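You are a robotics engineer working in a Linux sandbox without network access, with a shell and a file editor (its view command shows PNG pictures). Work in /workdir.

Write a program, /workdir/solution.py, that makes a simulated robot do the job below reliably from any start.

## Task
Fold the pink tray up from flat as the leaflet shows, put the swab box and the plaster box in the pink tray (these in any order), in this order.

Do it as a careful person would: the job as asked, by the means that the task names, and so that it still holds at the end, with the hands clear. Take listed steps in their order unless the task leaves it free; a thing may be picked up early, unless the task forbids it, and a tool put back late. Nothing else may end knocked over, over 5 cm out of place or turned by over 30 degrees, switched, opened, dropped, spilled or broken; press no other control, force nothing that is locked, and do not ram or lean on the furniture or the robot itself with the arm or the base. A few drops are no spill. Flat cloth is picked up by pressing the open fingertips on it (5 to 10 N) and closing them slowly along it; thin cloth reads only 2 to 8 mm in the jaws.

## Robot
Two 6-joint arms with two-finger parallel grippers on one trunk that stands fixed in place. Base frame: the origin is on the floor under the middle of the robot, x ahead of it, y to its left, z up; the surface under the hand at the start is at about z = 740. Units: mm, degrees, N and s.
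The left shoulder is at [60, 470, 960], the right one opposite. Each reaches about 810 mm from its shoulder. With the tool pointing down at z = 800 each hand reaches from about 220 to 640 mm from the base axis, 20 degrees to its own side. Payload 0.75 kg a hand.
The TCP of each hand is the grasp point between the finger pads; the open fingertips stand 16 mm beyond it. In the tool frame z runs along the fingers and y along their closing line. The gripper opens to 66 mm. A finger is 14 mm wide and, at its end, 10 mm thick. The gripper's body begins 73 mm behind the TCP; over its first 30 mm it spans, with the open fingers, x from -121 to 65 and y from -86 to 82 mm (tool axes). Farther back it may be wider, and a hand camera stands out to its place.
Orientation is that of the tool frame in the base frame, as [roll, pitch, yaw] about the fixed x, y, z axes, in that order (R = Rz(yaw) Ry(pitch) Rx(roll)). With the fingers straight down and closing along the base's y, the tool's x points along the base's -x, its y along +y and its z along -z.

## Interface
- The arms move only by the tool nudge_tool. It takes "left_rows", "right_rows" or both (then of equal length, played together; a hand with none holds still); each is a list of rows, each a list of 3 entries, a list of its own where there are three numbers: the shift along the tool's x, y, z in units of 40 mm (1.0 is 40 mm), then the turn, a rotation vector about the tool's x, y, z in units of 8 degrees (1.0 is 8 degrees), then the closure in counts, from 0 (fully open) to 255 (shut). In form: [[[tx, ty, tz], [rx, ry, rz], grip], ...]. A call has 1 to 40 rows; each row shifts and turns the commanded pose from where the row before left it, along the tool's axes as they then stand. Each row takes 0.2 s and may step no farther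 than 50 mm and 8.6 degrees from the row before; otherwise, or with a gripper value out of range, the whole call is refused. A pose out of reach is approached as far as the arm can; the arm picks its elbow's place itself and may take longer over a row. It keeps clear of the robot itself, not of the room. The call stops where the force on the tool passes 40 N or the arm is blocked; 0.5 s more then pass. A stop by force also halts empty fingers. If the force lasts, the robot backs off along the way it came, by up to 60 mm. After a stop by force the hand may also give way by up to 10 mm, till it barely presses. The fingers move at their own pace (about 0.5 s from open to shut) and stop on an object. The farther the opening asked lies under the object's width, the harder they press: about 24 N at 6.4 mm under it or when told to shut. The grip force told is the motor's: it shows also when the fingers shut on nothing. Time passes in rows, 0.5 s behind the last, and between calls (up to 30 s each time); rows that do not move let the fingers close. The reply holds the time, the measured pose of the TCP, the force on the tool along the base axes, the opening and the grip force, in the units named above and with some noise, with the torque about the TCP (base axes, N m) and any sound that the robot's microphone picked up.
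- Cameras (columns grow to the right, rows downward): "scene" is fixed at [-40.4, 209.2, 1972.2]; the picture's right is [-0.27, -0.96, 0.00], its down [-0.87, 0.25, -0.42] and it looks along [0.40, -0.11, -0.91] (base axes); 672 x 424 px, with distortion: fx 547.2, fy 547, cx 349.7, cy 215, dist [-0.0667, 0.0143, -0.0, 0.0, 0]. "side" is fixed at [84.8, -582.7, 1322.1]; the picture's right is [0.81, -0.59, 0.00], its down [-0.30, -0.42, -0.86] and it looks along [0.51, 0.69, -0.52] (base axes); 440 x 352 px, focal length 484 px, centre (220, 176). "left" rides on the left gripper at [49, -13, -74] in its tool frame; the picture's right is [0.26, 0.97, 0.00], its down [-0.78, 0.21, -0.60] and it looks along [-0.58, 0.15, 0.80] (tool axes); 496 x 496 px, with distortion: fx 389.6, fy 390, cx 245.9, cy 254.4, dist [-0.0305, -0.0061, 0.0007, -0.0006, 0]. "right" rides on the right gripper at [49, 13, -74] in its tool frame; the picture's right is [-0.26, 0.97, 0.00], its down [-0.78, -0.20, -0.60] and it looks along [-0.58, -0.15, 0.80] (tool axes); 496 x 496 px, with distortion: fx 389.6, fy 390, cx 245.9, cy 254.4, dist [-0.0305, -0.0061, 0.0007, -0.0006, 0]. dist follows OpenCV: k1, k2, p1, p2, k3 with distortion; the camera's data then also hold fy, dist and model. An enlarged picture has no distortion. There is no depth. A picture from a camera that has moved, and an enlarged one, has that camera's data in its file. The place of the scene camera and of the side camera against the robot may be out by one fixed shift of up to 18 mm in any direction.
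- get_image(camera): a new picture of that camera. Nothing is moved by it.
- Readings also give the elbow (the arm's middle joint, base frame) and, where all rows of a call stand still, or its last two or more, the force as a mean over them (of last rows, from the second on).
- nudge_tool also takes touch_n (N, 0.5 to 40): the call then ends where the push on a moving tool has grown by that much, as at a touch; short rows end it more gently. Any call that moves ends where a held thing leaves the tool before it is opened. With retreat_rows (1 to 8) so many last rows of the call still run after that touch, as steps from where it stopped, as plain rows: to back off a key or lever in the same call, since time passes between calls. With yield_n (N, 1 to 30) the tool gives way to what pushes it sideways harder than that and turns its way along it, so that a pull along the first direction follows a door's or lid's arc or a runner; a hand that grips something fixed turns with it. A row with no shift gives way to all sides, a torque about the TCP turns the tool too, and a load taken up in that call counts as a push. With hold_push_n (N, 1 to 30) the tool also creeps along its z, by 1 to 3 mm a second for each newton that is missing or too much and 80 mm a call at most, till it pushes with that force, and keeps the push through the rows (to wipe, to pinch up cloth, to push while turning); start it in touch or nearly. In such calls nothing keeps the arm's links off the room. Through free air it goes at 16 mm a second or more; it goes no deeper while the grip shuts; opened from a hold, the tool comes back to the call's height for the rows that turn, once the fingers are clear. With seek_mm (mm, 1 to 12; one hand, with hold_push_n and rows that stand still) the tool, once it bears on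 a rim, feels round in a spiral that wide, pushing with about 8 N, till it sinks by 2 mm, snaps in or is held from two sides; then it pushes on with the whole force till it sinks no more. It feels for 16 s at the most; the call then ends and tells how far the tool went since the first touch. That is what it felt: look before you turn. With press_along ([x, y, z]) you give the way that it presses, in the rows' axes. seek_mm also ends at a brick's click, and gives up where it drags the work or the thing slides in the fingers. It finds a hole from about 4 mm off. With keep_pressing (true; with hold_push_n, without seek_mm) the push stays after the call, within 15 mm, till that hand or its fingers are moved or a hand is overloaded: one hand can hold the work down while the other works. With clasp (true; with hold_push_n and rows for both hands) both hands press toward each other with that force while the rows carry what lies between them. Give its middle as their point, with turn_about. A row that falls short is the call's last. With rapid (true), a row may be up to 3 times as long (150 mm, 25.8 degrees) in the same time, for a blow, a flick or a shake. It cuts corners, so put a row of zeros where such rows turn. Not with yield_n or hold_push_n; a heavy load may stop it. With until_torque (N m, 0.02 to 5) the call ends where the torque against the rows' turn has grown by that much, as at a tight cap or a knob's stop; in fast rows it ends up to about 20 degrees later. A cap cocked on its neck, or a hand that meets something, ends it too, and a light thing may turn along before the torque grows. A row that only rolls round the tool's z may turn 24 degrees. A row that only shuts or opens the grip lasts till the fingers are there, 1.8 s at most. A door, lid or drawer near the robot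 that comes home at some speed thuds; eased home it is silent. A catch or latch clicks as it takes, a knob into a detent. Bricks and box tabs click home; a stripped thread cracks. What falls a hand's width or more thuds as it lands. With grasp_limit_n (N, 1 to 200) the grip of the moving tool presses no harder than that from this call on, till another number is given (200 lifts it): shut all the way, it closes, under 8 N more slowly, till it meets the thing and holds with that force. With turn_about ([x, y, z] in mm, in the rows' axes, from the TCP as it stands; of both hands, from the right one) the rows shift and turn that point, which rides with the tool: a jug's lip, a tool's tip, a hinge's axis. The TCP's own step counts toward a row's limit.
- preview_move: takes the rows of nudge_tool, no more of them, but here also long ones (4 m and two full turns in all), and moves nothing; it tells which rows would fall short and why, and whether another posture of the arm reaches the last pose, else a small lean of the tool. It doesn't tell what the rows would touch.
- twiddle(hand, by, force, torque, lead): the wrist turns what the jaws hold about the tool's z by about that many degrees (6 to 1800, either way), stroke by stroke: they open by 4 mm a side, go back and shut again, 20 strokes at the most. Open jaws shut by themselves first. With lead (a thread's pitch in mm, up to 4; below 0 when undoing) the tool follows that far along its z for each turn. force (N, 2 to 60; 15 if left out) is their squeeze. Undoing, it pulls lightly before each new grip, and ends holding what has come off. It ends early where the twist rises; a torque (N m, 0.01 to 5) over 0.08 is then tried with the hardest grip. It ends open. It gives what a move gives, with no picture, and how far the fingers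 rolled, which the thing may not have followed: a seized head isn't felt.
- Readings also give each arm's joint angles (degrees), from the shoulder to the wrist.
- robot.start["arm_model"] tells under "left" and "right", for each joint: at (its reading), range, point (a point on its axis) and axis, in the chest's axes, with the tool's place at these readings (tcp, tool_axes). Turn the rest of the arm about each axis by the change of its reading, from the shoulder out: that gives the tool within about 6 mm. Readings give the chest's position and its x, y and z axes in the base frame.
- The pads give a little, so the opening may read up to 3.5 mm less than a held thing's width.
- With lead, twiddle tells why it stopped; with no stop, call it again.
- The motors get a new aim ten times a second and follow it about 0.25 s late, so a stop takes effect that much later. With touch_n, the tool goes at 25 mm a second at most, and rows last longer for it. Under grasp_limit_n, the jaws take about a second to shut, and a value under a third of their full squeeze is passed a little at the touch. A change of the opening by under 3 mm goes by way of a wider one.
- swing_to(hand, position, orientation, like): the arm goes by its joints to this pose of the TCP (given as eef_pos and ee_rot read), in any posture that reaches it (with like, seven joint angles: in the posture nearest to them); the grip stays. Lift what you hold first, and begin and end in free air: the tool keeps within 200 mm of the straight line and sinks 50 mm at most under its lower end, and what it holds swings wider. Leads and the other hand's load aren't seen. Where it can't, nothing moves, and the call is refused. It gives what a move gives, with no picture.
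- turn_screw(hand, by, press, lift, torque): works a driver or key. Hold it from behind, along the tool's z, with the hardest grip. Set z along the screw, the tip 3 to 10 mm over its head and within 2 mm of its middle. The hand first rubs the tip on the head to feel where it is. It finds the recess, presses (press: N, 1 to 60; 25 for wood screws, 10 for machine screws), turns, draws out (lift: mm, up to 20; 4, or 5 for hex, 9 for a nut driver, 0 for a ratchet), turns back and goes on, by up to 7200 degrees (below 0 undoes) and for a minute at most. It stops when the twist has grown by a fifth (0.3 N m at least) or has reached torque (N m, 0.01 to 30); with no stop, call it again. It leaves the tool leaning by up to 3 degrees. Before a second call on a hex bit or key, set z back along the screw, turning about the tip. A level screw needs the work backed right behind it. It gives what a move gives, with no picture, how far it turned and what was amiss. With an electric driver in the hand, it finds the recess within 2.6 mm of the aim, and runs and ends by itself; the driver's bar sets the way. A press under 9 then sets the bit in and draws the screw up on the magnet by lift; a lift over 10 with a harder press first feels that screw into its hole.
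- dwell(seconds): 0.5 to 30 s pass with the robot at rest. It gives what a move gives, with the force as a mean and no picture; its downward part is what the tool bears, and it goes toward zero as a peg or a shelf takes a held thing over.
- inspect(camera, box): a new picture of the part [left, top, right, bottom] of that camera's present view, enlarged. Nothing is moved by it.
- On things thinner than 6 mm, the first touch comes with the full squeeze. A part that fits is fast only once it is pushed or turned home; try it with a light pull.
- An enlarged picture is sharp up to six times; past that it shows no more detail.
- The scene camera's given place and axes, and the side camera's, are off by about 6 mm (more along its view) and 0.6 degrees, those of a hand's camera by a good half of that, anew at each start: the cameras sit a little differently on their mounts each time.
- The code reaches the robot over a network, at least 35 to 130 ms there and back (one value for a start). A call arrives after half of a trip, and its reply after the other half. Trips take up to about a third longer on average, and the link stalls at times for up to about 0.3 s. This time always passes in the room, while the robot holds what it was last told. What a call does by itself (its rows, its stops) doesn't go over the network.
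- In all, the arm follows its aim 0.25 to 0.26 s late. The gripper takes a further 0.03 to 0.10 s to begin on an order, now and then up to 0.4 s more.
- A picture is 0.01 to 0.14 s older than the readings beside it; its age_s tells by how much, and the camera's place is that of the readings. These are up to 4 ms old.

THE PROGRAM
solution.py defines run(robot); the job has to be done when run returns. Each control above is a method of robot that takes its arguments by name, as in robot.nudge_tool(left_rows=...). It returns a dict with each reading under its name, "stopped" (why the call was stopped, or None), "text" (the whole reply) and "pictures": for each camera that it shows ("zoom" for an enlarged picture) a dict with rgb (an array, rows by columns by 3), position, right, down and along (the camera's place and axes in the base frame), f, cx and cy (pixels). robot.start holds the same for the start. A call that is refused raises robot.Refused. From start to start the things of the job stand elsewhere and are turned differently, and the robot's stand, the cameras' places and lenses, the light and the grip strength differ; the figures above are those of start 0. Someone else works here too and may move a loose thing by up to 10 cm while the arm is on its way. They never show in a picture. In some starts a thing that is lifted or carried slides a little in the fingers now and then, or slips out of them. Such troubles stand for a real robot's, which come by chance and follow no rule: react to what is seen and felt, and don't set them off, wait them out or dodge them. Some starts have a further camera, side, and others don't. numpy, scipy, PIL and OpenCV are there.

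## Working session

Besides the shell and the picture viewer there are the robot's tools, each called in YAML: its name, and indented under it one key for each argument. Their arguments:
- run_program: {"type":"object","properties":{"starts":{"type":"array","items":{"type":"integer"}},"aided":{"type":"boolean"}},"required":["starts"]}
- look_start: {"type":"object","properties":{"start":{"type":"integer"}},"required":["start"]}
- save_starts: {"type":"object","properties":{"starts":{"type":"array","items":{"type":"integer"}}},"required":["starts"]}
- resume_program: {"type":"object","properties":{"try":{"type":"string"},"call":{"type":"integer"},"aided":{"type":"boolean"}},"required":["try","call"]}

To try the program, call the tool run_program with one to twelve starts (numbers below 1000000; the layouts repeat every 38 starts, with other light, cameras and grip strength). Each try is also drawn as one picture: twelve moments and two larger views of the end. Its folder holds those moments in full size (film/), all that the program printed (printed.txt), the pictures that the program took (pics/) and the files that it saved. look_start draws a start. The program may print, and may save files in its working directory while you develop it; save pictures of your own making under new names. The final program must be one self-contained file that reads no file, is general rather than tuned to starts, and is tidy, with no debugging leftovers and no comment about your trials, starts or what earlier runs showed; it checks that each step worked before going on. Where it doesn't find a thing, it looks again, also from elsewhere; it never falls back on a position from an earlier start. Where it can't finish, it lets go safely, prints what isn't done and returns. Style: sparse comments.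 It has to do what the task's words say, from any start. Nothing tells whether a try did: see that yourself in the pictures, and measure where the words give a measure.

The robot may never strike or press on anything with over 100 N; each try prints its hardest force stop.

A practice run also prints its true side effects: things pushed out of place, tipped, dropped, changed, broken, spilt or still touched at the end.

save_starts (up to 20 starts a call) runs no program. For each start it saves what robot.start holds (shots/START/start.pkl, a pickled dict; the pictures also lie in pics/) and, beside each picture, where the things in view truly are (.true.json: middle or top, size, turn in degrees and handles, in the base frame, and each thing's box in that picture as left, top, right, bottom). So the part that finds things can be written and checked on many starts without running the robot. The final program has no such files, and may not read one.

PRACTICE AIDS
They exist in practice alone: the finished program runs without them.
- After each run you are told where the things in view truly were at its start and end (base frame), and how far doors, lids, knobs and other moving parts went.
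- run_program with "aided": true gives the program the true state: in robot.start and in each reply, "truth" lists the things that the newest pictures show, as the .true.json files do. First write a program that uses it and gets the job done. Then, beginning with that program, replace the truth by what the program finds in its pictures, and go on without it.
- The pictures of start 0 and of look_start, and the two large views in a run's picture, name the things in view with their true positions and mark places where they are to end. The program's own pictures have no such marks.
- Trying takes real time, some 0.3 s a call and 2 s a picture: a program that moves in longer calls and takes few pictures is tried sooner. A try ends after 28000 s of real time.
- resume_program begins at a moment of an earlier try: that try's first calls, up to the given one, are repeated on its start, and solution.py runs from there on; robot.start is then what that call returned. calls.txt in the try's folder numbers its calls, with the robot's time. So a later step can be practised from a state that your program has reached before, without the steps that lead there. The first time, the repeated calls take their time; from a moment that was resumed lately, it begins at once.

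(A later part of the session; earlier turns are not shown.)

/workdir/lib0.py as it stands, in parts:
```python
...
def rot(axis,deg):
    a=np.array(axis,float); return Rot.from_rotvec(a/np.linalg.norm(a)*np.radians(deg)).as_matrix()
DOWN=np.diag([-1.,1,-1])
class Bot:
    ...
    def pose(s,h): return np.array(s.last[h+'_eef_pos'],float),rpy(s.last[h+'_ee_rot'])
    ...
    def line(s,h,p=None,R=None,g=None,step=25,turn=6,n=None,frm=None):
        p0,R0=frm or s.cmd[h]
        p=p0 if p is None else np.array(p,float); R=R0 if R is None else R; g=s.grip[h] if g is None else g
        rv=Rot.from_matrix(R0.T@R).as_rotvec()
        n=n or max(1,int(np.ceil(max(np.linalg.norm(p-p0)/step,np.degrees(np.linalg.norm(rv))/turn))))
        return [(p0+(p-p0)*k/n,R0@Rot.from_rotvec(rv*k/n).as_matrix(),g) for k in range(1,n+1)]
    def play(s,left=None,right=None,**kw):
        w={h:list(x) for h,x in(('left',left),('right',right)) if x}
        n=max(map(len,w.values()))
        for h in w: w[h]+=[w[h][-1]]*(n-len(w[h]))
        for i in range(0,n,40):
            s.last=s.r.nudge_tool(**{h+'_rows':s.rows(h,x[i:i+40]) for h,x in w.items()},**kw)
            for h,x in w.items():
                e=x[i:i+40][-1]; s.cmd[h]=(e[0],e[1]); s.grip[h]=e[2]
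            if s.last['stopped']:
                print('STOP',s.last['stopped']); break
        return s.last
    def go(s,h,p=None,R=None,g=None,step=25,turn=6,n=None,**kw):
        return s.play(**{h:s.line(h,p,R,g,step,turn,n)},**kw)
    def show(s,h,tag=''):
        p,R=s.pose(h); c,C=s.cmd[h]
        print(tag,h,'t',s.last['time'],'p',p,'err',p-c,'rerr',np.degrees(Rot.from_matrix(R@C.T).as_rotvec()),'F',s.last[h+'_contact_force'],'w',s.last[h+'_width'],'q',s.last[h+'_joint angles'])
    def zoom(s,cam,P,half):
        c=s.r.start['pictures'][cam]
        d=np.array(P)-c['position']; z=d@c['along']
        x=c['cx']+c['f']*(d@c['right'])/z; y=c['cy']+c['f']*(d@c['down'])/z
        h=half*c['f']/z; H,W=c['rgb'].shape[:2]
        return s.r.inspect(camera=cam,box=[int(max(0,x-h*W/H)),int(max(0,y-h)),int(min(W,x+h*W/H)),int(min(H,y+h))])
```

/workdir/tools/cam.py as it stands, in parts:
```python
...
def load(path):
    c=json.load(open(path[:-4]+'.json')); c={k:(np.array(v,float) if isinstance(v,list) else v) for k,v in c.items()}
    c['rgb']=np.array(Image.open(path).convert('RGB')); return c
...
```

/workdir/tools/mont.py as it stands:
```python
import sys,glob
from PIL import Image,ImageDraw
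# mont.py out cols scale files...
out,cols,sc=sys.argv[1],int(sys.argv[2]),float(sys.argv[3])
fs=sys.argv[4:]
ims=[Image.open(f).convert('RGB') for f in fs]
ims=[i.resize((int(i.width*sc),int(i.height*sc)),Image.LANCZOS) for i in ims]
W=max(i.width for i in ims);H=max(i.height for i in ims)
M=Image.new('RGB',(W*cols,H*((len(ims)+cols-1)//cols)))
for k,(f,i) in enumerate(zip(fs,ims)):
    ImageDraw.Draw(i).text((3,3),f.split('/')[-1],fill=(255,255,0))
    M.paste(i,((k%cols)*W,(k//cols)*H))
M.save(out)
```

View /workdir/view/a.png

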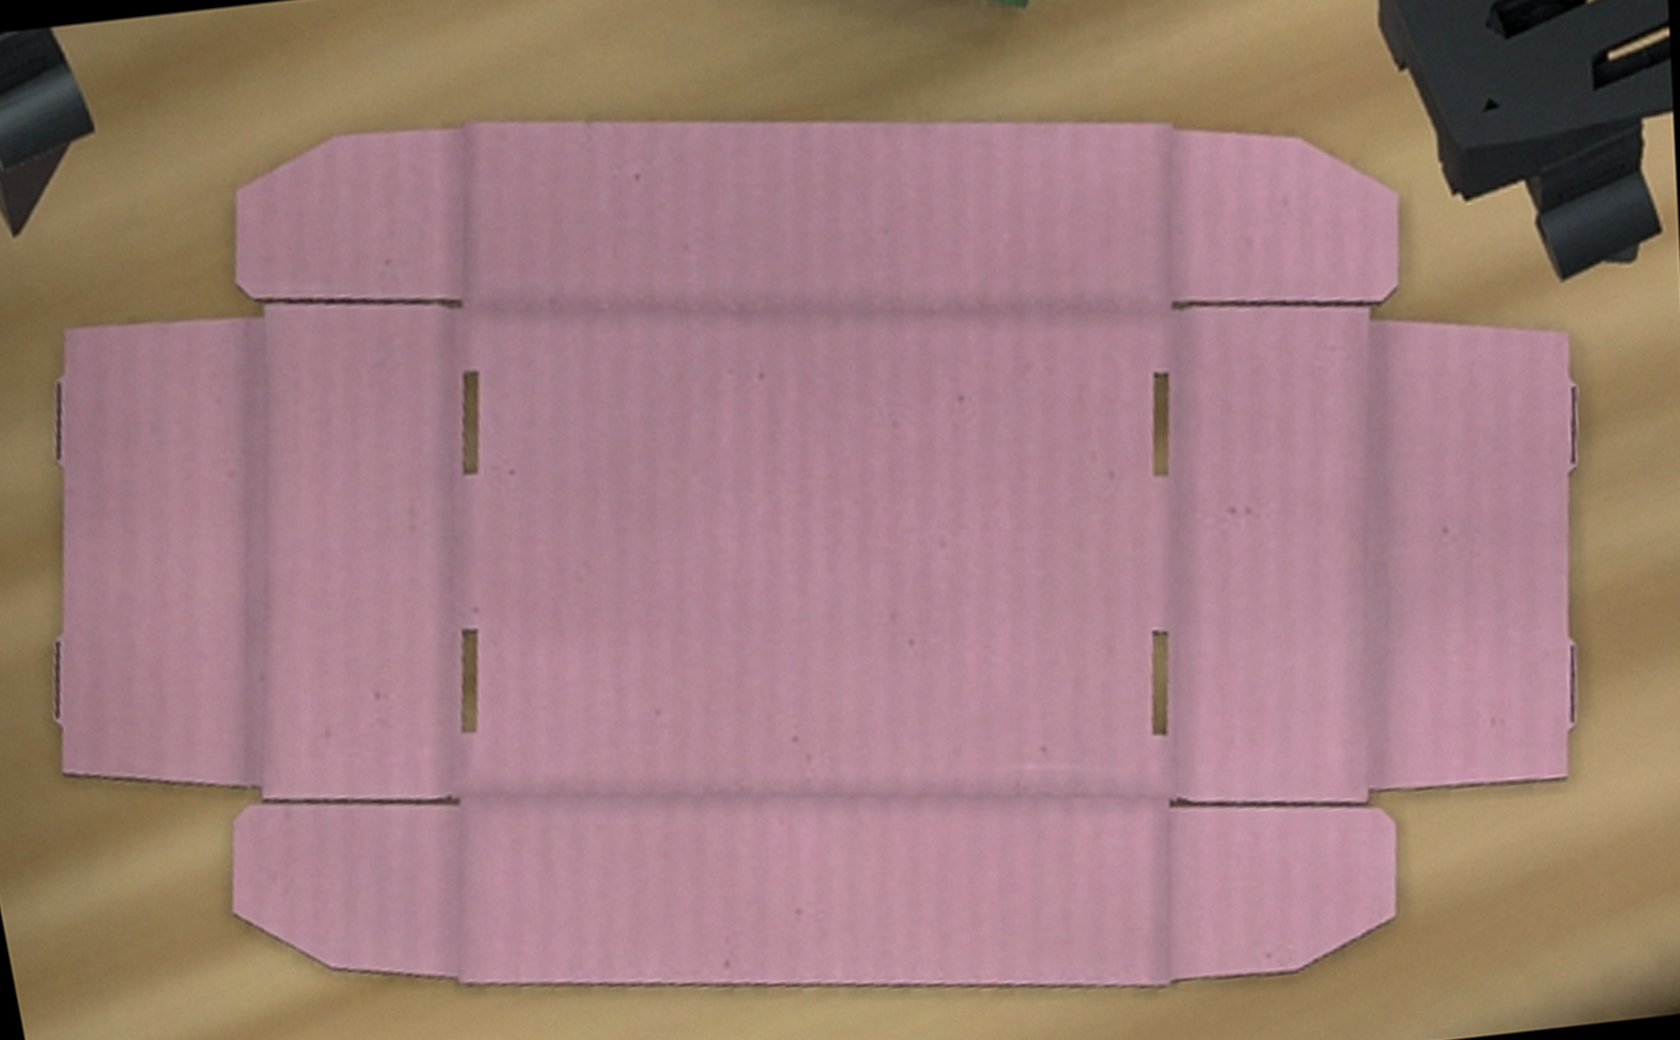

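View /workdir/view/b.png

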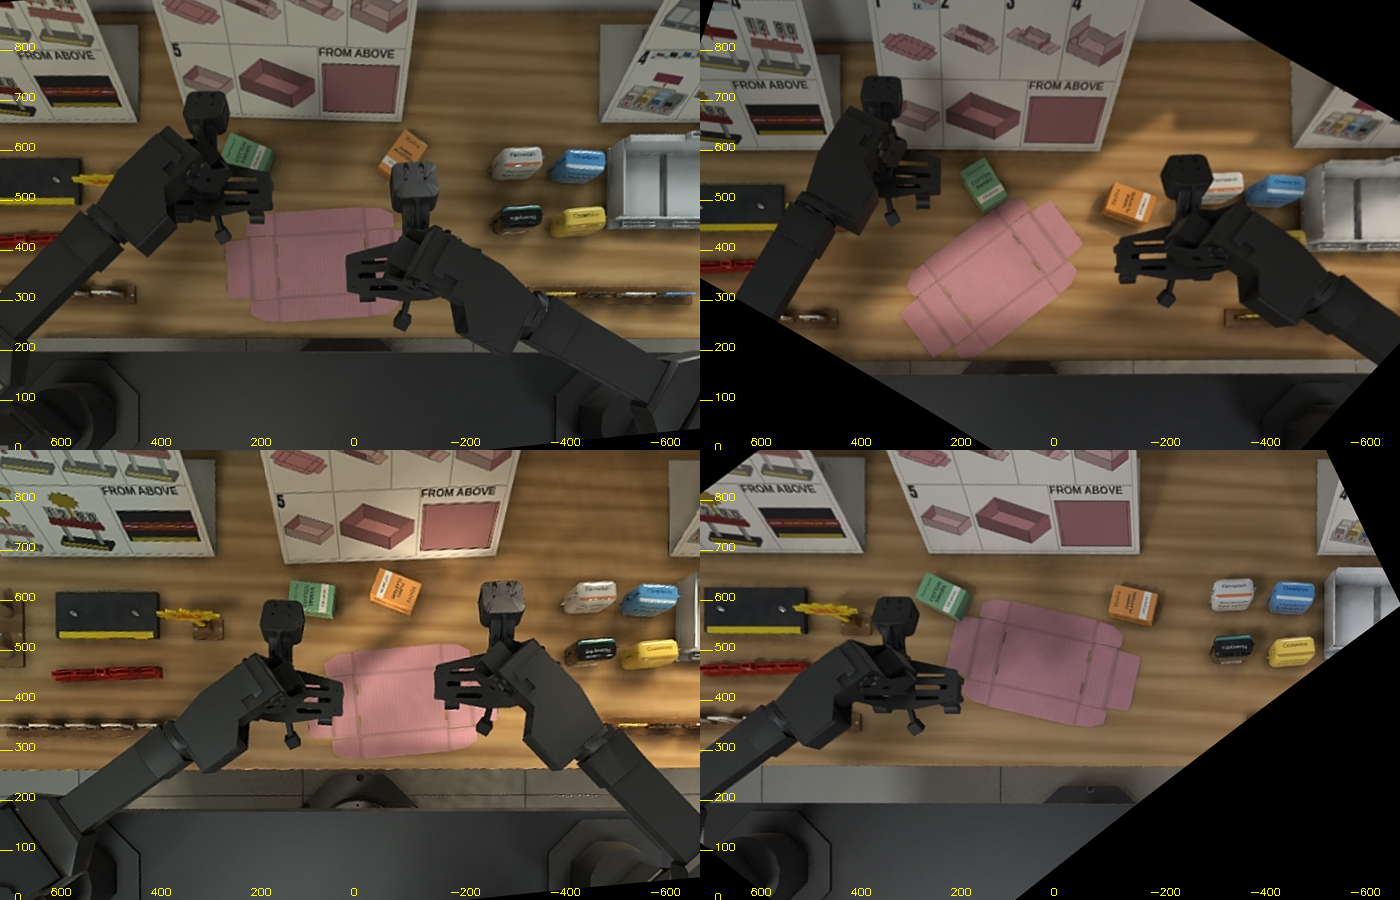

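```bash
cd /workdir; cat >> lib0.py <<'E'
def tool(az,tilt,roll=0): return rot([0,0,1],az)@rot([0,1,0],-tilt)@DOWN@rot([0,0,1],roll)
def truth(r): return {t['name'].replace('pink tray ','').replace('pink ',''):t for t in r.get('truth',[])}
def angles(r):
    T=truth(r); s=''
    if 'tray' in T: s+=f"{T['tray']['centre']} yaw {T['tray']['yaw']} tilt {T['tray']['tilt']} | "
    return s+' '.join(''.join(w[0] for w in n.split()).upper()+f"={t['now']:.0f}" for n,t in sorted(T.items()) if 'now' in t)
class Frame:
    def __init__(s,c,yaw): s.c=np.array([c[0],c[1],740.]); s.yaw=yaw; s.R=rot([0,0,1],yaw)
    def __call__(s,u,v,z): return s.c+s.R@np.array([u,v,z],float)
def tray_frame(r):
    T=truth(r); t=T['tray']; y=t['yaw']
    return Frame(t['centre'],y if y<0 else y-180)
E
cat > solution.py <<'E'
import sys; sys.path.insert(0,'/workdir')
from lib0 import *
def run(robot):
    b=Bot(robot); F=tray_frame(robot.start)
    RL=tool(-70,30,0); tipL=np.array([0,0,16.])
    RR=tool(F.yaw+90,35,90); tipR=np.array([0,-33,16.])
    b.play(left=b.line('left',F(-60,10,60)-RL@tipL,RL,255),right=b.line('right',F(65,-125,60)-RR@tipR,RR,0))
    b.show('left'); b.show('right')
    for z in (20,10,5,0,-5,-10,-15,-20):
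        b.go('left',F(-60,10,z)-RL@tipL,step=5); print(z,'tip',b.pose('left')[0]+b.pose('left')[1]@tipL,b.last['left_contact_force'])
    def rep(tag):
        p,R=b.pose('right'); print(tag,'tip',F.R.T@(p+R@tipR-F.c),b.last['right_contact_force'],angles(b.last))
    for z in (20,10,5,0,-5,-10):
        b.go('right',F(65,-125,z)-RR@tipR,step=5); rep(z)
    b.zoom('side',F(30,-80,30),110); robot.get_image(camera='right')
    for v in (-115,-110,-105,-100,-95):
        b.go('right',F(65,v,-8)-RR@tipR,step=3); rep(v)
    b.zoom('side',F(30,-80,30),110); robot.get_image(camera='right')
    for v,z in ((-93,0),(-90,10),(-85,20),(-75,28),(-65,33),(-55,35),(-45,35)):
        b.go('right',F(65,v,z)-RR@tipR,step=3); rep((v,z))
        if z in (20,33): b.zoom('side',F(30,-80,30),110)
    b.zoom('side',F(30,-80,30),110)
    b.go('right',F(65,-125,35)-RR@tipR,step=5); rep('back')
    b.zoom('side',F(30,-80,30),110)
    for i in range(3):
        b.last=robot.dwell(seconds=3); rep('dwell')
E
```

```text
(no output)
```

run_program:
  starts: [16]
  aided: true

```text
start 16: the program ran to its end; ended at 46 s after 39 calls; force stops 0; side effects: none; picture: runs/005_start16/film.png
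truly, at the start (base frame, mm): pink tray middle [396.0, -9.0, 741.0], turned -80.0 degrees; swab box middle [585.0, 146.0, 758.0], turned 137.0 degrees; pink tray inside top [400.0, -8.0, 742.0], turned -80.0 degrees; plaster box middle [600.0, -189.0, 758.0], turned -21.0 degrees; pink tray right inner wall middle [425.0, -172.0, 741.0], turned to 0.0 degrees (shut 90.0, open 0.0); pink tray right front ear middle [334.0, -137.0, 741.0], turned to 0.0 degrees (shut 90.0, open 0.0); pink tray right wall top middle [421.0, -147.0, 741.0], turned to 0.0 degrees (shut 90.0, open 0.0); pink tray right outer wall middle [416.0, -122.0, 741.0], turned to 0.0 degrees (shut 90.0, open 0.0); pink tray right back ear middle [498.0, -108.0, 741.0], turned to 0.0 degrees (shut 90.0, open 0.0); pink tray front wall middle [313.0, -24.0, 741.0], turned to 0.0 degrees (shut 90.0, open 0.0); pink tray back wall middle [480.0, 6.0, 741.0], turned to -0.0 degrees (shut 90.0, open 0.0); black travel pack middle [477.0, -470.0, 776.0], turned 94.0 degrees; pink tray left front ear middle [295.0, 90.0, 741.0], turned to 0.0 degrees (shut 90.0, open 0.0); pink tray left outer wall middle [376.0, 104.0, 741.0], turned to 0.0 degrees (shut 90.0, open 0.0); figure rail middle [442.0, 470.0, 759.0], turned -88.0 degrees; white travel pack middle [582.0, -470.0, 776.0], turned -87.0 degrees
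truly, at the end (base frame, mm): pink tray middle [396.0, -9.0, 741.0], turned -80.0 degrees; swab box middle [585.0, 146.0, 758.0], turned 137.0 degrees; pink tray inside top [400.0, -8.0, 742.0], turned -80.0 degrees; plaster box middle [600.0, -189.0, 758.0], turned -21.0 degrees; figure two tile middle [337.0, 302.0, 776.0], turned -90.0 degrees; pink tray right front ear middle [334.0, -137.0, 741.0], turned to 0.0 degrees (shut 90.0, open 0.0); pink tray front wall middle [313.0, -24.0, 741.0], turned to 0.0 degrees (shut 90.0, open 0.0); figure rail middle [442.0, 470.0, 759.0], turned -88.0 degrees; pink tray right outer wall middle [416.0, -122.0, 741.0], turned to 0.0 degrees (shut 90.0, open 0.0); pink tray right wall top middle [421.0, -147.0, 741.0], turned to 0.0 degrees (shut 90.0, open 0.0); pink tray right inner wall middle [425.0, -172.0, 741.0], turned to 0.0 degrees (shut 90.0, open 0.0); sale burst middle [530.0, 275.0, 812.0], turned -90.0 degrees; pink tray left front ear middle [295.0, 90.0, 741.0], turned to 0.0 degrees (shut 90.0, open 0.0); pink tray right back ear middle [498.0, -108.0, 741.0], turned to 0.0 degrees (shut 90.0, open 0.0); pink tray back wall middle [480.0, 6.0, 741.0], turned to -0.0 degrees (shut 90.0, open 0.0); pink tray left outer wall middle [376.0, 104.0, 741.0], turned to 0.0 degrees (shut 90.0, open 0.0)
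truly, parts that move: pink tray right inner wall turns from 90 (shut) to 0 (open) degrees: 0 at the start, 0 to 0 on the way, 0 at the end; pink tray right front ear turns from 90 (shut) to 0 (open) degrees: 0 at the start, 0 to 0 on the way, 0 at the end; pink tray right wall top turns from 90 (shut) to 0 (open) degrees: 0 at the start, 0 to 0 on the way, 0 at the end; pink tray right outer wall turns from 90 (shut) to 0 (open) degrees: 0 at the start, 0 to 0 on the way, 0 at the end; pink tray right back ear turns from 90 (shut) to 0 (open) degrees: 0 at the start, 0 to 0 on the way, 0 at the end; pink tray front wall turns from 90 (shut) to 0 (open) degrees: 0 at the start, 0 to 0 on the way, 0 at the end; pink tray back wall turns from 90 (shut) to 0 (open) degrees: -0 at the start, -0 to -0 on the way, -0 at the end; pink tray left front ear turns from 90 (shut) to 0 (open) degrees: 0 at the start, 0 to 0 on the way, 0 at the end
.1] [-0.1, -2.0, 1.2] [396.0, -9.0, 741.0] yaw -80.0 tilt 0 | BW=-0 FW=0 LFE=0 RBE=0 RFE=0 RIW=0 ROW=0 RWT=0
-10 tip [  82.3 -120.8   56.1] [-1.2, -0.9, 1.8] [396.0, -9.0, 741.0] yaw -80.0 tilt 0 | BW=-0 FW=0 LFE=0 RBE=0 RFE=0 RIW=0 ROW=0 RWT=0
-115 tip [  81.4 -111.6   56.4] [-1.7, -3.0, 0.3] [396.0, -9.0, 741.0] yaw -80.0 tilt 0 | BW=-0 FW=0 LFE=0 RBE=0 RFE=0 RIW=0 ROW=0 RWT=0
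-110 tip [  81.5 -107.1   56. ] [-2.6, -2.8, 0.9] [396.0, -9.0, 741.0] yaw -80.0 tilt 0 | BW=-0 FW=0 LFE=0 RBE=0 RFE=0 RIW=0 ROW=0 RWT=0
-105 tip [  80.8 -102.6   55.3] [-1.8, -2.5, 0.8] [396.0, -9.0, 741.0] yaw -80.0 tilt 0 | BW=-0 FW=0 LFE=0 RBE=0 RFE=0 RIW=0 ROW=0 RWT=0
-100 tip [ 80.1 -97.6  55.2] [-2.3, -2.9, 0.4] [396.0, -9.0, 741.0] yaw -80.0 tilt 0 | BW=-0 FW=0 LFE=0 LOW=0 RBE=0 RFE=0 RIW=0 ROW=0 RWT=0
-95 tip [ 78.6 -93.3  54. ] [-2.4, -2.7, 0.9] [396.0, -9.0, 741.0] yaw -80.0 tilt 0 | BW=-0 FW=0 LFE=0 LOW=0 RBE=0 RFE=0 RIW=0 ROW=0 RWT=0
(-93, 0) tip [ 77.4 -91.4  56.7] [-1.3, -2.6, -0.7] [396.0, -9.0, 741.0] yaw -80.0 tilt 0 | BW=-0 FW=0 LFE=0 LOW=0 RBE=0 RFE=0 RIW=0 ROW=0 RWT=0
(-90, 10) tip [ 79.1 -89.9  58.9] [-0.6, -0.3, -1.7] [396.0, -9.0, 741.0] yaw -80.0 tilt 0 | BW=-0 FW=0 LFE=0 LOW=0 RBE=0 RFE=0 RIW=0 ROW=0 RWT=0
(-85, 20) tip [ 78.7 -83.6  65.7] [-0.6, 0.4, -3.0] [396.0, -9.0, 741.0] yaw -80.0 tilt 0 | BW=-0 FW=0 LFE=0 LOW=0 RBE=0 RFE=0 RIW=0 ROW=0 RWT=0
(-75, 28) tip [ 75.7 -72.9  75.1] [-0.6, -0.2, -2.3] [396.0, -9.0, 741.0] yaw -80.0 tilt 0 | BW=-0 FW=0 LFE=0 LOW=0 RBE=0 RFE=0 RIW=0 ROW=0 RWT=0
(-65, 33) tip [ 72.2 -61.   85.7] [-2.1, -1.7, -0.9] [396.0, -9.0, 741.0] yaw -80.0 tilt 0 | BW=-0 FW=0 LFE=0 LOW=0 RBE=0 RFE=0 RIW=0 ROW=0 RWT=0
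(-55, 35) tip [ 69.5 -50.7  93.7] [-2.5, -3.3, 1.1] [396.0, -9.0, 741.0] yaw -80.0 tilt 0 | BW=-0 FW=0 LFE=0 LOW=0 RBE=0 RFE=0 RIW=0 ROW=0 RWT=0
(-45, 35) tip [ 67.5 -40.3  93.3] [-2.4, -3.4, 0.1] [396.0, -9.0, 741.0] yaw -80.0 tilt 0 | BW=-0 FW=0 LFE=0 LOW=0 RBE=0 RFE=0 RIW=0 ROW=0 RWT=0
back tip [  79.9 -117.1   89.1] [2.8, 3.0, -2.2] [396.0, -9.0, 741.0] yaw -80.0 tilt 0 | BW=-0 FW=0 LFE=0 RBE=0 RFE=0 RIW=0 ROW=0 RWT=0
dwell tip [  80.4 -118.1   89.5] [1.6, 3.0, -1.5] [396.0, -9.0, 741.0] yaw -80.0 tilt 0 | BW=-0 FW=0 LFE=0 RBE=0 RFE=0 RIW=0 ROW=0 RWT=0
dwell tip [  80.8 -118.4   89.8] [1.1, 1.8, -1.2] [396.0, -9.0, 741.0] yaw -80.0 tilt 0 | BW=-0 FW=0 LFE=0 RBE=0 RFE=0 RIW=0 ROW=0 RWT=0
dwell tip [  81.1 -118.4   90.2] [1.2, 1.4, -1.9] [396.0, -9.0, 741.0] yaw -80.0 tilt 0 | BW=-0 FW=0 LFE=0 RBE=0 RFE=0 RIW=0 ROW=0 RWT=0
```

```bash
cd /workdir; head -14 runs/005_start16/printed.txt | cut -c1-200; python3 tools/mont.py view/z.png 3 1.0 runs/005_start16/pics/*zoom.png
```

```text
 left t 3.4 p [365.8 385.9 932.6] err [-26.9 326.6 118.7] rerr [ 9.8 13.3 34.1] F [0.1, -0.2, 2.3] w 0.0 q [8.9, -8.9, 0.0, 126.8, 13.1, 51.9, -32.8]
 right t 3.4 p [ 309.1 -104.4  851. ] err [  7.3 -12.8  19. ] rerr [-2.6  2.2  7.5] F [-0.7, -2.4, 1.6] w 66.1 q [66.7, 18.4, 0.0, 115.0, -47.2, 35.0, 175.2]
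20 tip [357.7 385.9 879.5] [0.4, -1.1, 1.7]
10 tip [354.2 386.6 870.4] [0.2, -0.3, 2.0]
5 tip [353.1 386.7 865.8] [0.4, -0.1, 1.2]
0 tip [352.  387.2 861.3] [1.5, 0.2, 1.6]
-5 tip [350.9 388.1 857.1] [1.0, -0.7, 2.5]
-10 tip [349.6 388.5 851.8] [-0.4, 0.0, 1.8]
-15 tip [347.6 388.8 847. ] [0.9, 0.0, 1.9]
-20 tip [346.2 389.9 842.2] [0.8, 0.1, 1.9]
20 tip [  81.  -120.5   73.1] [-0.6, -0.2, 1.6] [396.0, -9.0, 741.0] yaw -80.0 tilt 0 | BW=-0 FW=0 LFE=0 RBE=0 RFE=0 RIW=0 ROW=0 RWT=0
10 tip [  81.8 -121.2   65.3] [-0.5, -1.9, 1.7] [396.0, -9.0, 741.0] yaw -80.0 tilt 0 | BW=-0 FW=0 LFE=0 RBE=0 RFE=0 RIW=0 ROW=0 RWT=0
5 tip [  81.4 -121.4   64.9] [0.3, -0.3, 0.7] [396.0, -9.0, 741.0] yaw -80.0 tilt 0 | BW=-0 FW=0 LFE=0 RBE=0 RFE=0 RIW=0 ROW=0 RWT=0
0 tip [  82.4 -121.5   59.9] [-1.9, -2.6, 1.0] [396.0, -9.0, 741.0] yaw -80.0 tilt 0 | BW=-0 FW=0 LFE=0 RBE=0 RFE=0 RIW=0 ROW=0 RWT=0
```

View /workdir/runs/005_start16/film.png

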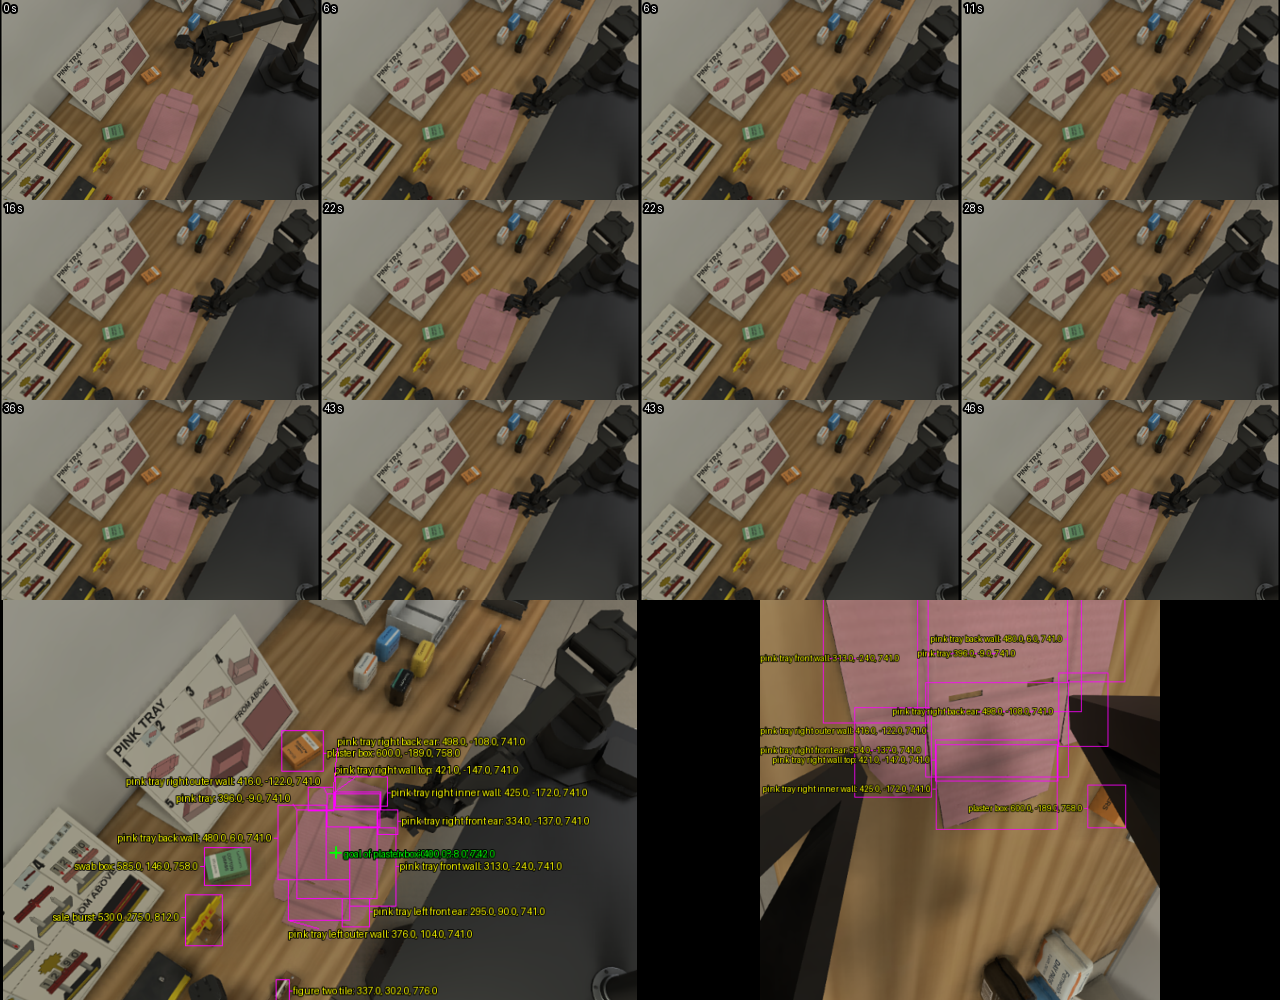

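```bash
cd /workdir; python3 - <<'E'
import pickle,numpy as np,sys
from lib0 import *
np.set_printoptions(precision=3, suppress=True, linewidth=160)
for s in range(38):
    d=pickle.load(open(f'shots/{s}/start.pkl','rb'))
    print(s,d['left_eef_pos'],np.round(d['left_ee_rot']),d['right_eef_pos'],np.round(d['right_ee_rot']),d['left_width'],d['right_width'])
    if s in(0,16):
      for h in('left','right'):
        m=d['arm_model'][h]; P=[np.array(p) for p in m['point']]; A=[np.array(a) for a in m['axis']]; t=np.array(m['tcp']); R=np.array(m['tool_axes']).T
        for i in range(6,-1,-1):
            if i==2: continue
            Q=rot(A[i],-m['at'][i])
            for j in range(i+1,7): P[j]=P[i]+Q@(P[j]-P[i]); A[j]=Q@A[j]
            t=P[i]+Q@(t-P[i]); R=Q@R
        print(h,np.round(P,1).tolist(),np.round(A,3).tolist(),t,R.T.round(3).tolist())
E
```

```text
0 [440.5, 275.0, 983.1] [ 180.   -1. -180.] [280.8, -72.3, 1059.5] [-179.   -0. -180.] 66.3 66.2
left [[60.0, 470.0, -48.0], [60.0, 470.0, 0.0], [60.0, 470.0, 0.0], [119.6, 470.0, 300.0], [119.6, 470.0, 500.0], [119.6, 470.0, 599.9], [119.5, 469.9, 704.8]] [[0.0, 0.0, -1.0], [-0.0, 1.0, 0.0], [0.0, 0.0, 0.0], [-0.0, 1.0, 0.0], [0.0, 0.0, -1.0], [-0.0, 1.0, 0.0], [0.0, 0.0, -1.0]] [119.394 469.963 799.76 ] [[1.0, -0.001, 0.001], [0.001, 1.0, 0.0], [-0.001, -0.0, 1.0]]
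right [[60.0, -470.0, -48.1], [60.0, -470.0, -0.0], [60.0, -470.0, -0.0], [119.6, -470.0, 300.0], [119.5, -469.9, 500.0], [119.5, -470.0, 600.0], [119.5, -470.0, 704.7]] [[0.0, 0.0, 1.0], [0.0, 1.0, 0.0], [0.0, 0.0, 0.0], [0.0, 1.0, -0.0], [-0.0, 0.0, 1.0], [0.0, 1.0, 0.0], [-0.0, -0.0, 1.0]] [ 119.401 -469.928  799.701] [[1.0, 0.001, 0.001], [-0.001, 1.0, 0.0], [-0.001, -0.0, 1.0]]
1 [332.2, 122.8, 1007.8] [179.  -0. 180.] [332.4, -711.9, 1057.8] [179.  -2. 180.] 66.0 65.9
2 [328.9, 130.7, 991.3] [180.  -0. 180.] [332.0, -123.2, 1008.0] [-179.   -0. -180.] 66.3 66.1
3 [367.0, 200.8, 1028.4] [ 179.   -1. -180.] [342.1, -91.0, 975.2] [-180.   -0. -180.] 65.9 66.0
4 [398.1, 243.4, 976.8] [180.  -0. 180.] [343.1, -87.1, 1014.0] [-179.   -0.  180.] 66.2 65.8
5 [348.0, 63.0, 999.3] [ 179.   -0. -180.] [362.1, -209.1, 1016.7] [-180.   -1. -180.] 65.9 65.8
6 [367.2, 200.8, 1022.9] [179.  -0. 180.] [333.7, -118.6, 1051.8] [-180.   -0. -180.] 66.1 66.0
7 [350.6, 45.5, 977.9] [ 179.   -1. -180.] [389.6, -280.8, 1071.2] [-180.   -0. -180.] 66.0 66.0
8 [312.6, 166.8, 1065.3] [180.  -0. 180.] [383.9, -165.1, 971.4] [-180.   -0. -180.] 66.1 65.9
9 [339.3, 101.6, 1043.2] [179.  -0. 180.] [373.4, -188.7, 1026.7] [-180.   -0. -180.] 66.0 66.1
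10 [345.0, 236.5, 1062.9] [180.  -0. 180.] [345.2, -76.0, 998.8] [-179.   -0. -180.] 66.2 65.9
11 [434.3, 359.6, 1036.7] [180.  -1. 180.] [371.1, -655.1, 982.6] [179.  -2. 180.] 66.1 66.2
12 [400.5, 233.5, 1021.4] [180.  -0. 180.] [388.7, -152.9, 979.2] [-180.   -0. -180.] 65.7 66.1
13 [371.3, 193.4, 1020.6] [ 180.   -0. -180.] [341.2, -94.4, 1019.7] [-179.   -0. -180.] 66.2 66.2
14 [328.7, 132.3, 1018.1] [ 179.   -0. -180.] [274.8, -92.8, 1054.7] [-179.   -0. -180.] 65.9 66.3
15 [346.0, 73.2, 976.6] [ 179.   -0. -180.] [383.8, -242.7, 992.8] [-180.   -0. -180.] 65.9 66.0
16 [333.8, 709.7, 1047.0] [-179.   -2. -180.] [364.3, -204.5, 979.7] [-180.   -0. -180.] 65.6 66.1
left [[60.0, 470.0, -48.1], [60.0, 470.0, 0.0], [60.0, 470.0, 0.0], [119.5, 470.0, 300.0], [119.5, 470.0, 500.0], [119.5, 470.0, 600.0], [119.5, 470.0, 704.8]] [[0.0, 0.0, -1.0], [0.0, 1.0, 0.0], [0.0, 0.0, 0.0], [0.0, 1.0, 0.0], [-0.0, -0.0, -1.0], [0.0, 1.0, -0.0], [-0.0, -0.0, -1.0]] [119.424 470.049 799.861] [[1.0, -0.001, 0.001], [0.001, 1.0, 0.0], [-0.001, 0.0, 1.0]]
right [[60.0, -470.0, -48.0], [60.0, -470.0, 0.0], [60.0, -470.0, 0.0], [119.5, -470.0, 300.0], [119.5, -470.0, 500.1], [119.5, -469.9, 600.0], [119.5, -470.0, 704.8]] [[0.0, 0.0, 1.0], [0.0, 1.0, 0.0], [0.0, 0.0, 0.0], [0.0, 1.0, 0.0], [0.0, 0.0, 1.0], [0.0, 1.0, 0.0], [0.0, -0.0, 1.0]] [ 119.396 -469.925  799.827] [[1.0, 0.001, 0.001], [-0.001, 1.0, 0.0], [-0.001, -0.0, 1.0]]
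17 [314.6, 162.8, 1036.5] [180.  -0. 180.] [328.1, -133.1, 1036.7] [-179.   -0. -180.] 65.9 66.2
18 [396.4, 299.4, 1071.8] [180.  -1. 180.] [288.3, -33.0, 1063.0] [-179.   -0. -180.] 66.4 65.8
19 [354.4, 222.1, 984.3] [180.  -0. 180.] [329.5, -129.0, 986.4] [-179.   -0. -180.] 65.9 66.0
20 [372.7, 189.2, 980.6] [180.  -0. 180.] [358.6, -673.9, 964.5] [179.  -2. 180.] 66.0 65.9
21 [323.5, 144.7, 1030.9] [179.  -0. 180.] [406.1, -220.5, 966.3] [-180.   -1.  180.] 66.1 66.0
22 [335.7, 113.0, 1007.1] [179.  -0. 180.] [329.5, -716.1, 1062.9] [179.  -2. 180.] 65.8 66.0
23 [355.8, 292.4, 999.2] [180.  -0. 180.] [289.5, -9.8, 1036.5] [-179.   -0. -180.] 66.0 65.9
24 [372.3, 190.5, 1016.5] [180.  -0. 180.] [404.3, -205.4, 976.2] [-180.   -0. -180.] 66.0 66.2
25 [393.1, 211.8, 987.9] [180.  -0. 180.] [336.3, -110.5, 1022.0] [-179.   -0. -180.] 66.1 66.3
26 [444.9, 270.2, 979.0] [180.  -0. 180.] [338.5, -103.3, 1000.6] [-179.   -0. -180.] 66.0 66.2
27 [357.1, 218.8, 1040.6] [180.  -0. 180.] [342.9, -86.9, 981.9] [-179.   -0.  180.] 65.9 65.9
28 [343.9, 696.3, 1017.1] [-179.   -2. -180.] [373.4, -188.1, 1010.0] [-180.   -0. -180.] 65.7 66.0
29 [410.4, 378.9, 1031.6] [180.  -1. 180.] [380.8, -636.1, 959.2] [179.  -2. 180.] 66.1 66.1
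30 [421.1, 345.4, 1034.6] [180.  -1. 180.] [277.5, -83.6, 1045.5] [-179.   -0. -180.] 65.7 66.0
31 [362.7, 207.3, 999.8] [180.  -0. 180.] [348.7, -692.1, 1046.2] [179.  -2. 180.] 66.2 66.0
32 [417.3, 319.6, 1051.6] [ 180.   -0. -180.] [335.1, -114.6, 1027.7] [-179.   -0. -180.] 66.2 66.2
33 [357.9, 266.6, 1005.5] [ 180.   -0. -180.] [347.9, -65.4, 988.4] [-179.   -0. -180.] 66.0 65.9
34 [359.8, 213.1, 970.9] [180.  -0. 180.] [339.4, -100.1, 1014.9] [-179.   -0. -180.] 66.0 66.1
35 [382.5, 169.1, 991.4] [180.  -0. 180.] [279.2, -78.4, 1057.6] [-179.   -0. -180.] 66.0 65.8
36 [398.7, 339.6, 1072.3] [180.  -1. 180.] [289.2, -22.3, 1057.8] [-179.   -0. -180.] 65.9 65.8
37 [369.7, 354.8, 1063.1] [180.  -0. 180.] [388.9, -618.1, 931.3] [ 179.   -2. -180.] 66.2 66.2
```

```bash
cd /workdir; cat >> lib0.py <<'E'
SH={'left':np.array([60.,470,960]),'right':np.array([60.,-470,960])}
def ik(h,p,R,prev=None):
    sg=-1 if h=='left' else 1
    w=p-199.8*R[:,2]-SH[h]; q0=np.arctan2(w[1],w[0]); r=np.hypot(w[0],w[1]); d=np.hypot(r,w[2])
    a,bb=np.hypot(59.5,300),300.; off=np.arctan2(59.5,300)
    c=(d*d-a*a-bb*bb)/(2*a*bb)
    if abs(c)>1: return None
    e=np.arccos(c); q1=np.arctan2(r,w[2])-np.arctan2(bb*np.sin(e),a+bb*np.cos(e))-off; q3=e+off
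    M=(rot([0,0,1],np.degrees(q0))@rot([0,1,0],np.degrees(q1+q3))).T@R
    q4=np.arctan2(M[1,2],M[0,2]); q5=np.arccos(np.clip(M[2,2],-1,1)); q6=np.arctan2(M[2,1],-M[2,0])
    return np.degrees([sg*q0,q1,q3,sg*q4,q5,sg*q6])
KEYS=('time','left_','right_','chest','left joints','right joints')
def extra(r): return ' / '.join(l for l in r['text'].split('\n') if not l.startswith(KEYS))
E
python3 - <<'E'
import re
s=open('/workdir/lib0.py').read()
s=s.replace("""            if s.last['stopped']:""","""            if extra(s.last): print('TEXT',extra(s.last))
            if s.last['stopped']:""")
open('/workdir/lib0.py','w').write(s)
E
cat > solution.py <<'E'
import sys,os; sys.path.insert(0,'/workdir')
from lib0 import *
def run(robot):
    sys.stdout=open('log.txt','w',buffering=1)
    b=Bot(robot); F=tray_frame(robot.start)
    RL=tool(-90,30,0); tipL=np.array([0,0,16.])
    RR=tool(F.yaw+90,35,90); tipR=np.array([0,-33,16.])
    print(ik('left',F(-50,30,0)-RL@tipL,RL),ik('right',F(65,-125,0)-RR@tipR,RR))
    b.play(left=b.line('left',F(-50,30,100)-RL@tipL,RL,255),right=b.line('right',F(65,-125,100)-RR@tipR,RR,0))
    b.show('left'); b.show('right')
    for z in (20,10,5,0,-5,-10,-15,-20):
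        b.go('left',F(-50,30,z)-RL@tipL,step=8); print(z,'tip',b.pose('left')[0]+b.pose('left')[1]@tipL,b.last['left_contact_force'])
    def rep(tag):
        p,R=b.pose('right'); print(tag,'tip',F.R.T@(p+R@tipR-F.c),b.last['right_contact_force'],angles(b.last))
    for z in (20,10,5,0,-5,-10):
        b.go('right',F(65,-125,z)-RR@tipR,step=8); rep(z)
    b.zoom('side',F(30,-80,30),110); robot.get_image(camera='right')
    for v in (-115,-110,-105,-100,-95):
        b.go('right',F(65,v,-8)-RR@tipR,step=3); rep(v)
    b.zoom('side',F(30,-80,30),110); robot.get_image(camera='right')
    for v,z in ((-93,0),(-90,10),(-85,20),(-75,28),(-65,33),(-55,35),(-45,35)):
        b.go('right',F(65,v,z)-RR@tipR,step=3); rep((v,z))
        if z in (20,33): b.zoom('side',F(30,-80,30),110)
    b.zoom('side',F(30,-80,30),110)
    b.go('right',F(65,-125,35)-RR@tipR,step=5); rep('back')
    b.zoom('side',F(30,-80,30),110)
    for i in range(3):
        b.last=robot.dwell(seconds=3); rep('dwell')
E
```

```text
(no output)
```

run_program:
  starts: [26]
  aided: true

```text
start 26: the program ran to its end; ended at 49 s after 39 calls; force stops 0; side effects: st tray is still touched; picture: runs/006_start26/film.png
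truly, at the start (base frame, mm): pink tray middle [366.0, 109.0, 741.0], turned -53.0 degrees; swab box middle [545.0, 125.0, 758.0], turned -59.0 degrees; pink tray inside top [370.0, 111.0, 742.0], turned -53.0 degrees; plaster box middle [507.0, -159.0, 758.0], turned -20.0 degrees; sale burst middle [479.0, 425.0, 812.0], turned -90.0 degrees; pink tray left back ear middle [364.0, 250.0, 741.0], turned to 0.0 degrees (shut 90.0, open 0.0); pink tray back wall middle [434.0, 160.0, 741.0], turned to -0.0 degrees (shut 90.0, open 0.0); pink tray right front ear middle [369.0, -33.0, 741.0], turned to 0.0 degrees (shut 90.0, open 0.0); pink tray left outer wall middle [298.0, 200.0, 741.0], turned to 0.0 degrees (shut 90.0, open 0.0); pink tray left wall top middle [282.0, 221.0, 741.0], turned to 0.0 degrees (shut 90.0, open 0.0); pink tray left inner wall middle [267.0, 241.0, 741.0], turned to 0.0 degrees (shut 90.0, open 0.0); pink tray right wall top middle [451.0, -3.0, 741.0], turned to 0.0 degrees (shut 90.0, open 0.0); pink tray right inner wall middle [466.0, -24.0, 741.0], turned to 0.0 degrees (shut 90.0, open 0.0); pink tray right outer wall middle [435.0, 17.0, 741.0], turned to 0.0 degrees (shut 90.0, open 0.0); pink tray front wall middle [299.0, 58.0, 741.0], turned to 0.0 degrees (shut 90.0, open 0.0); figure two tile middle [286.0, 453.0, 776.0], turned -90.0 degrees
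truly, at the end (base frame, mm): pink tray middle [375.0, 101.0, 741.0], turned -52.0 degrees; swab box middle [548.0, 127.0, 758.0], turned -59.0 degrees; pink tray inside top [378.0, 104.0, 742.0], turned -52.0 degrees; plaster box middle [507.0, -159.0, 758.0], turned -20.0 degrees; pink tray left outer wall middle [305.0, 191.0, 741.0], turned to 0.1 degrees (shut 90.0, open 0.0); pink tray back wall middle [442.0, 154.0, 741.0], turned to 0.1 degrees (shut 90.0, open 0.0); pink tray left back ear middle [370.0, 243.0, 741.0], turned to 0.0 degrees (shut 90.0, open 0.0); pink tray front wall middle [309.0, 49.0, 741.0], turned to -0.0 degrees (shut 90.0, open 0.0); pink tray left wall top middle [289.0, 212.0, 741.0], turned to -0.0 degrees (shut 90.0, open 0.0); pink tray right front ear middle [381.0, -40.0, 741.0], turned to 0.4 degrees (shut 90.0, open 0.0); pink tray left inner wall middle [273.0, 232.0, 741.0], turned to -0.0 degrees (shut 90.0, open 0.0); pink tray left front ear middle [239.0, 141.0, 741.0], turned to 0.1 degrees (shut 90.0, open 0.0); pink tray right outer wall middle [446.0, 11.0, 741.0], turned to 0.3 degrees (shut 90.0, open 0.0); pink tray right wall top middle [462.0, -9.0, 741.0], turned to -0.0 degrees (shut 90.0, open 0.0); pink tray right inner wall middle [478.0, -29.0, 741.0], turned to -0.0 degrees (shut 90.0, open 0.0); pink tray right back ear middle [512.0, 62.0, 741.0], turned to 0.0 degrees (shut 90.0, open 0.0)
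truly, parts that move: pink tray left back ear turns from 90 (shut) to 0 (open) degrees: 0 at the start, 0 to 0 on the way, 0 at the end; pink tray back wall turns from 90 (shut) to 0 (open) degrees: -0 at the start, -0 to 0.1 on the way, 0.1 at the end; pink tray right front ear turns from 90 (shut) to 0 (open) degrees: 0 at the start, 0 to 0.4 on the way, 0.4 at the end; pink tray left outer wall turns from 90 (shut) to 0 (open) degrees: 0 at the start, 0 to 0.1 on the way, 0.1 at the end; pink tray left wall top turns from 90 (shut) to 0 (open) degrees: 0 at the start, 0 to 0 on the way, -0 at the end; pink tray left inner wall turns from 90 (shut) to 0 (open) degrees: 0 at the start, 0 to 0 on the way, -0 at the end; pink tray right wall top turns from 90 (shut) to 0 (open) degrees: 0 at the start, 0 to 0 on the way, -0 at the end; pink tray right inner wall turns from 90 (shut) to 0 (open) degrees: 0 at the start, 0 to 0 on the way, -0 at the end
```

```bash
cd /workdir; cut -c1-150 runs/006_start26/log.txt | sed 's/ LBE.*//'; python3 tools/mont.py view/z.png 4 1.0 runs/006_start26/pics/*zoom.png runs/006_start26/pics/0[1-9]*right.png
```

```text
[  33.1   31.2  118.5   64.3   27.7 -114.5] [ 66.9  37.6 101.1 -59.9  19.3 173.6]
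 left t 3.8 p [364.3 173.8 862.4] err [ 4.4 -1.2  8.5] rerr [-0.5 -1.   0.1] F [0.5, -0.6, 2.7] w 0.1 q [33.0, 15.0, 0.0, 116.9, 42.8, 37.7, -89.3]
 right t 3.8 p [323.7  -7.  881.6] err [4.2 0.4 9.6] rerr [ 0.8 -0.8 -0.5] F [0.2, 0.8, 1.0] w 66.2 q [66.6, 24.3, 0.0, 99.3, -36.8, 29.2, 148.4]
20 tip [364.2 164.5 768.1] [0.0, 0.6, 2.5]
10 tip [364.1 164.7 758. ] [-0.8, 0.2, 1.8]
5 tip [363.  165.2 751.9] [-0.7, 1.3, 1.2]
0 tip [362.7 165.5 747.7] [-1.4, 0.4, 1.8]
-5 tip [363.2 164.7 745. ] [-2.6, 1.3, 7.7]
-10 tip [364.2 163.3 744.9] [-5.1, 6.7, 16.8]
-15 tip [365.5 161.5 744.4] [-7.4, 8.5, 22.6]
-20 tip [367.1 160.  744.5] [-8.6, 7.6, 26.0]
20 tip [  64.9 -120.4   28.3] [-0.6, 1.4, 0.7] [371.0, 103.0, 741.0] yaw -53.0 tilt 0 | BW=0 FW=0
10 tip [  65.2 -121.3   17. ] [-0.3, -1.4, 1.9] [371.0, 103.0, 741.0] yaw -53.0 tilt 0 | BW=0 FW=0
5 tip [  65.2 -120.7   12.6] [1.0, 1.7, 1.5] [371.0, 103.0, 741.0] yaw -53.0 tilt 0 | BW=0 FW=0
0 tip [  65.6 -121.2    6.9] [-0.1, 0.2, 1.4] [371.0, 103.0, 741.0] yaw -53.0 tilt 0 | BW=0 FW=0
-5 tip [  65.9 -121.1    3.4] [-3.0, -5.0, 5.9] [371.0, 103.0, 741.0] yaw -53.0 tilt 0 | BW=0 FW=0
-10 tip [  65.9 -121.1    3.1] [-4.3, -7.8, 11.5] [371.0, 102.0, 741.0] yaw -53.0 tilt 0 | BW=0 FW=0
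-115 tip [  63.5 -115.6    3.3] [-10.1, -17.1, 16.4] [372.0, 102.0, 741.0] yaw -53.0 tilt 0 | BW=0 FW=0
-110 tip [  62.  -110.8    3.1] [-9.7, -14.0, 13.5] [372.0, 102.0, 741.0] yaw -53.0 tilt 0 | BW=0 FW=0
-105 tip [  60.8 -106.2    3.1] [-9.4, -14.8, 15.0] [372.0, 102.0, 741.0] yaw -53.0 tilt 0 | BW=0 FW=0
-100 tip [  59.4 -102.     2.9] [-10.2, -13.8, 14.5] [372.0, 102.0, 741.0] yaw -53.0 tilt 0 | BW=0 FW=0
-95 tip [ 58.9 -99.6   2.9] [-15.1, -20.8, 18.9] [372.0, 102.0, 741.0] yaw -53.0 tilt 0 | BW=0 FW=-0
(-93, 0) tip [ 59.2 -98.6   2.8] [-8.2, -8.2, 6.5] [372.0, 102.0, 741.0] yaw -53.0 tilt 0 | BW=0 FW=-0
(-90, 10) tip [ 62.5 -96.    4.4] [-2.9, -2.1, 0.3] [375.0, 102.0, 741.0] yaw -52.0 tilt 0 | BW=0 FW=-0
(-85, 20) tip [ 67.6 -90.3   9.1] [-1.0, -2.1, -1.5] [375.0, 102.0, 741.0] yaw -52.0 tilt 0 | BW=0 FW=-0
(-75, 28) tip [ 66.8 -79.6  19.7] [-1.2, -2.1, -0.5] [375.0, 102.0, 741.0] yaw -52.0 tilt 0 | BW=0 FW=-0
(-65, 33) tip [ 65.8 -66.   33.1] [-2.4, -3.4, 0.2] [375.0, 102.0, 741.0] yaw -52.0 tilt 0 | BW=0 FW=-0
(-55, 35) tip [ 65.1 -55.7  38.8] [-1.2, -4.4, 1.2] [375.0, 102.0, 741.0] yaw -52.0 tilt 0 | BW=0 FW=-0
(-45, 35) tip [ 64.5 -46.1  38.2] [-1.6, -4.7, 1.1] [375.0, 102.0, 741.0] yaw -52.0 tilt 0 | BW=0 FW=-0
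back tip [  69.5 -126.4   23.5] [1.7, 3.6, -2.8] [375.0, 102.0, 741.0] yaw -52.0 tilt 0 | BW=0 FW=-0
dwell tip [  69.3 -127.1   23.9] [2.1, 2.8, -1.6] [375.0, 102.0, 741.0] yaw -52.0 tilt 0 | BW=0 FW=-0
dwell tip [  69.  -127.3   24.4] [1.6, 2.5, -1.7] [375.0, 101.0, 741.0] yaw -52.0 tilt 0 | BW=0 FW=-0
dwell tip [  68.9 -127.4   25.1] [1.3, 2.3, -1.3] [375.0, 101.0, 741.0] yaw -52.0 tilt 0 | BW=0 FW=-0
```

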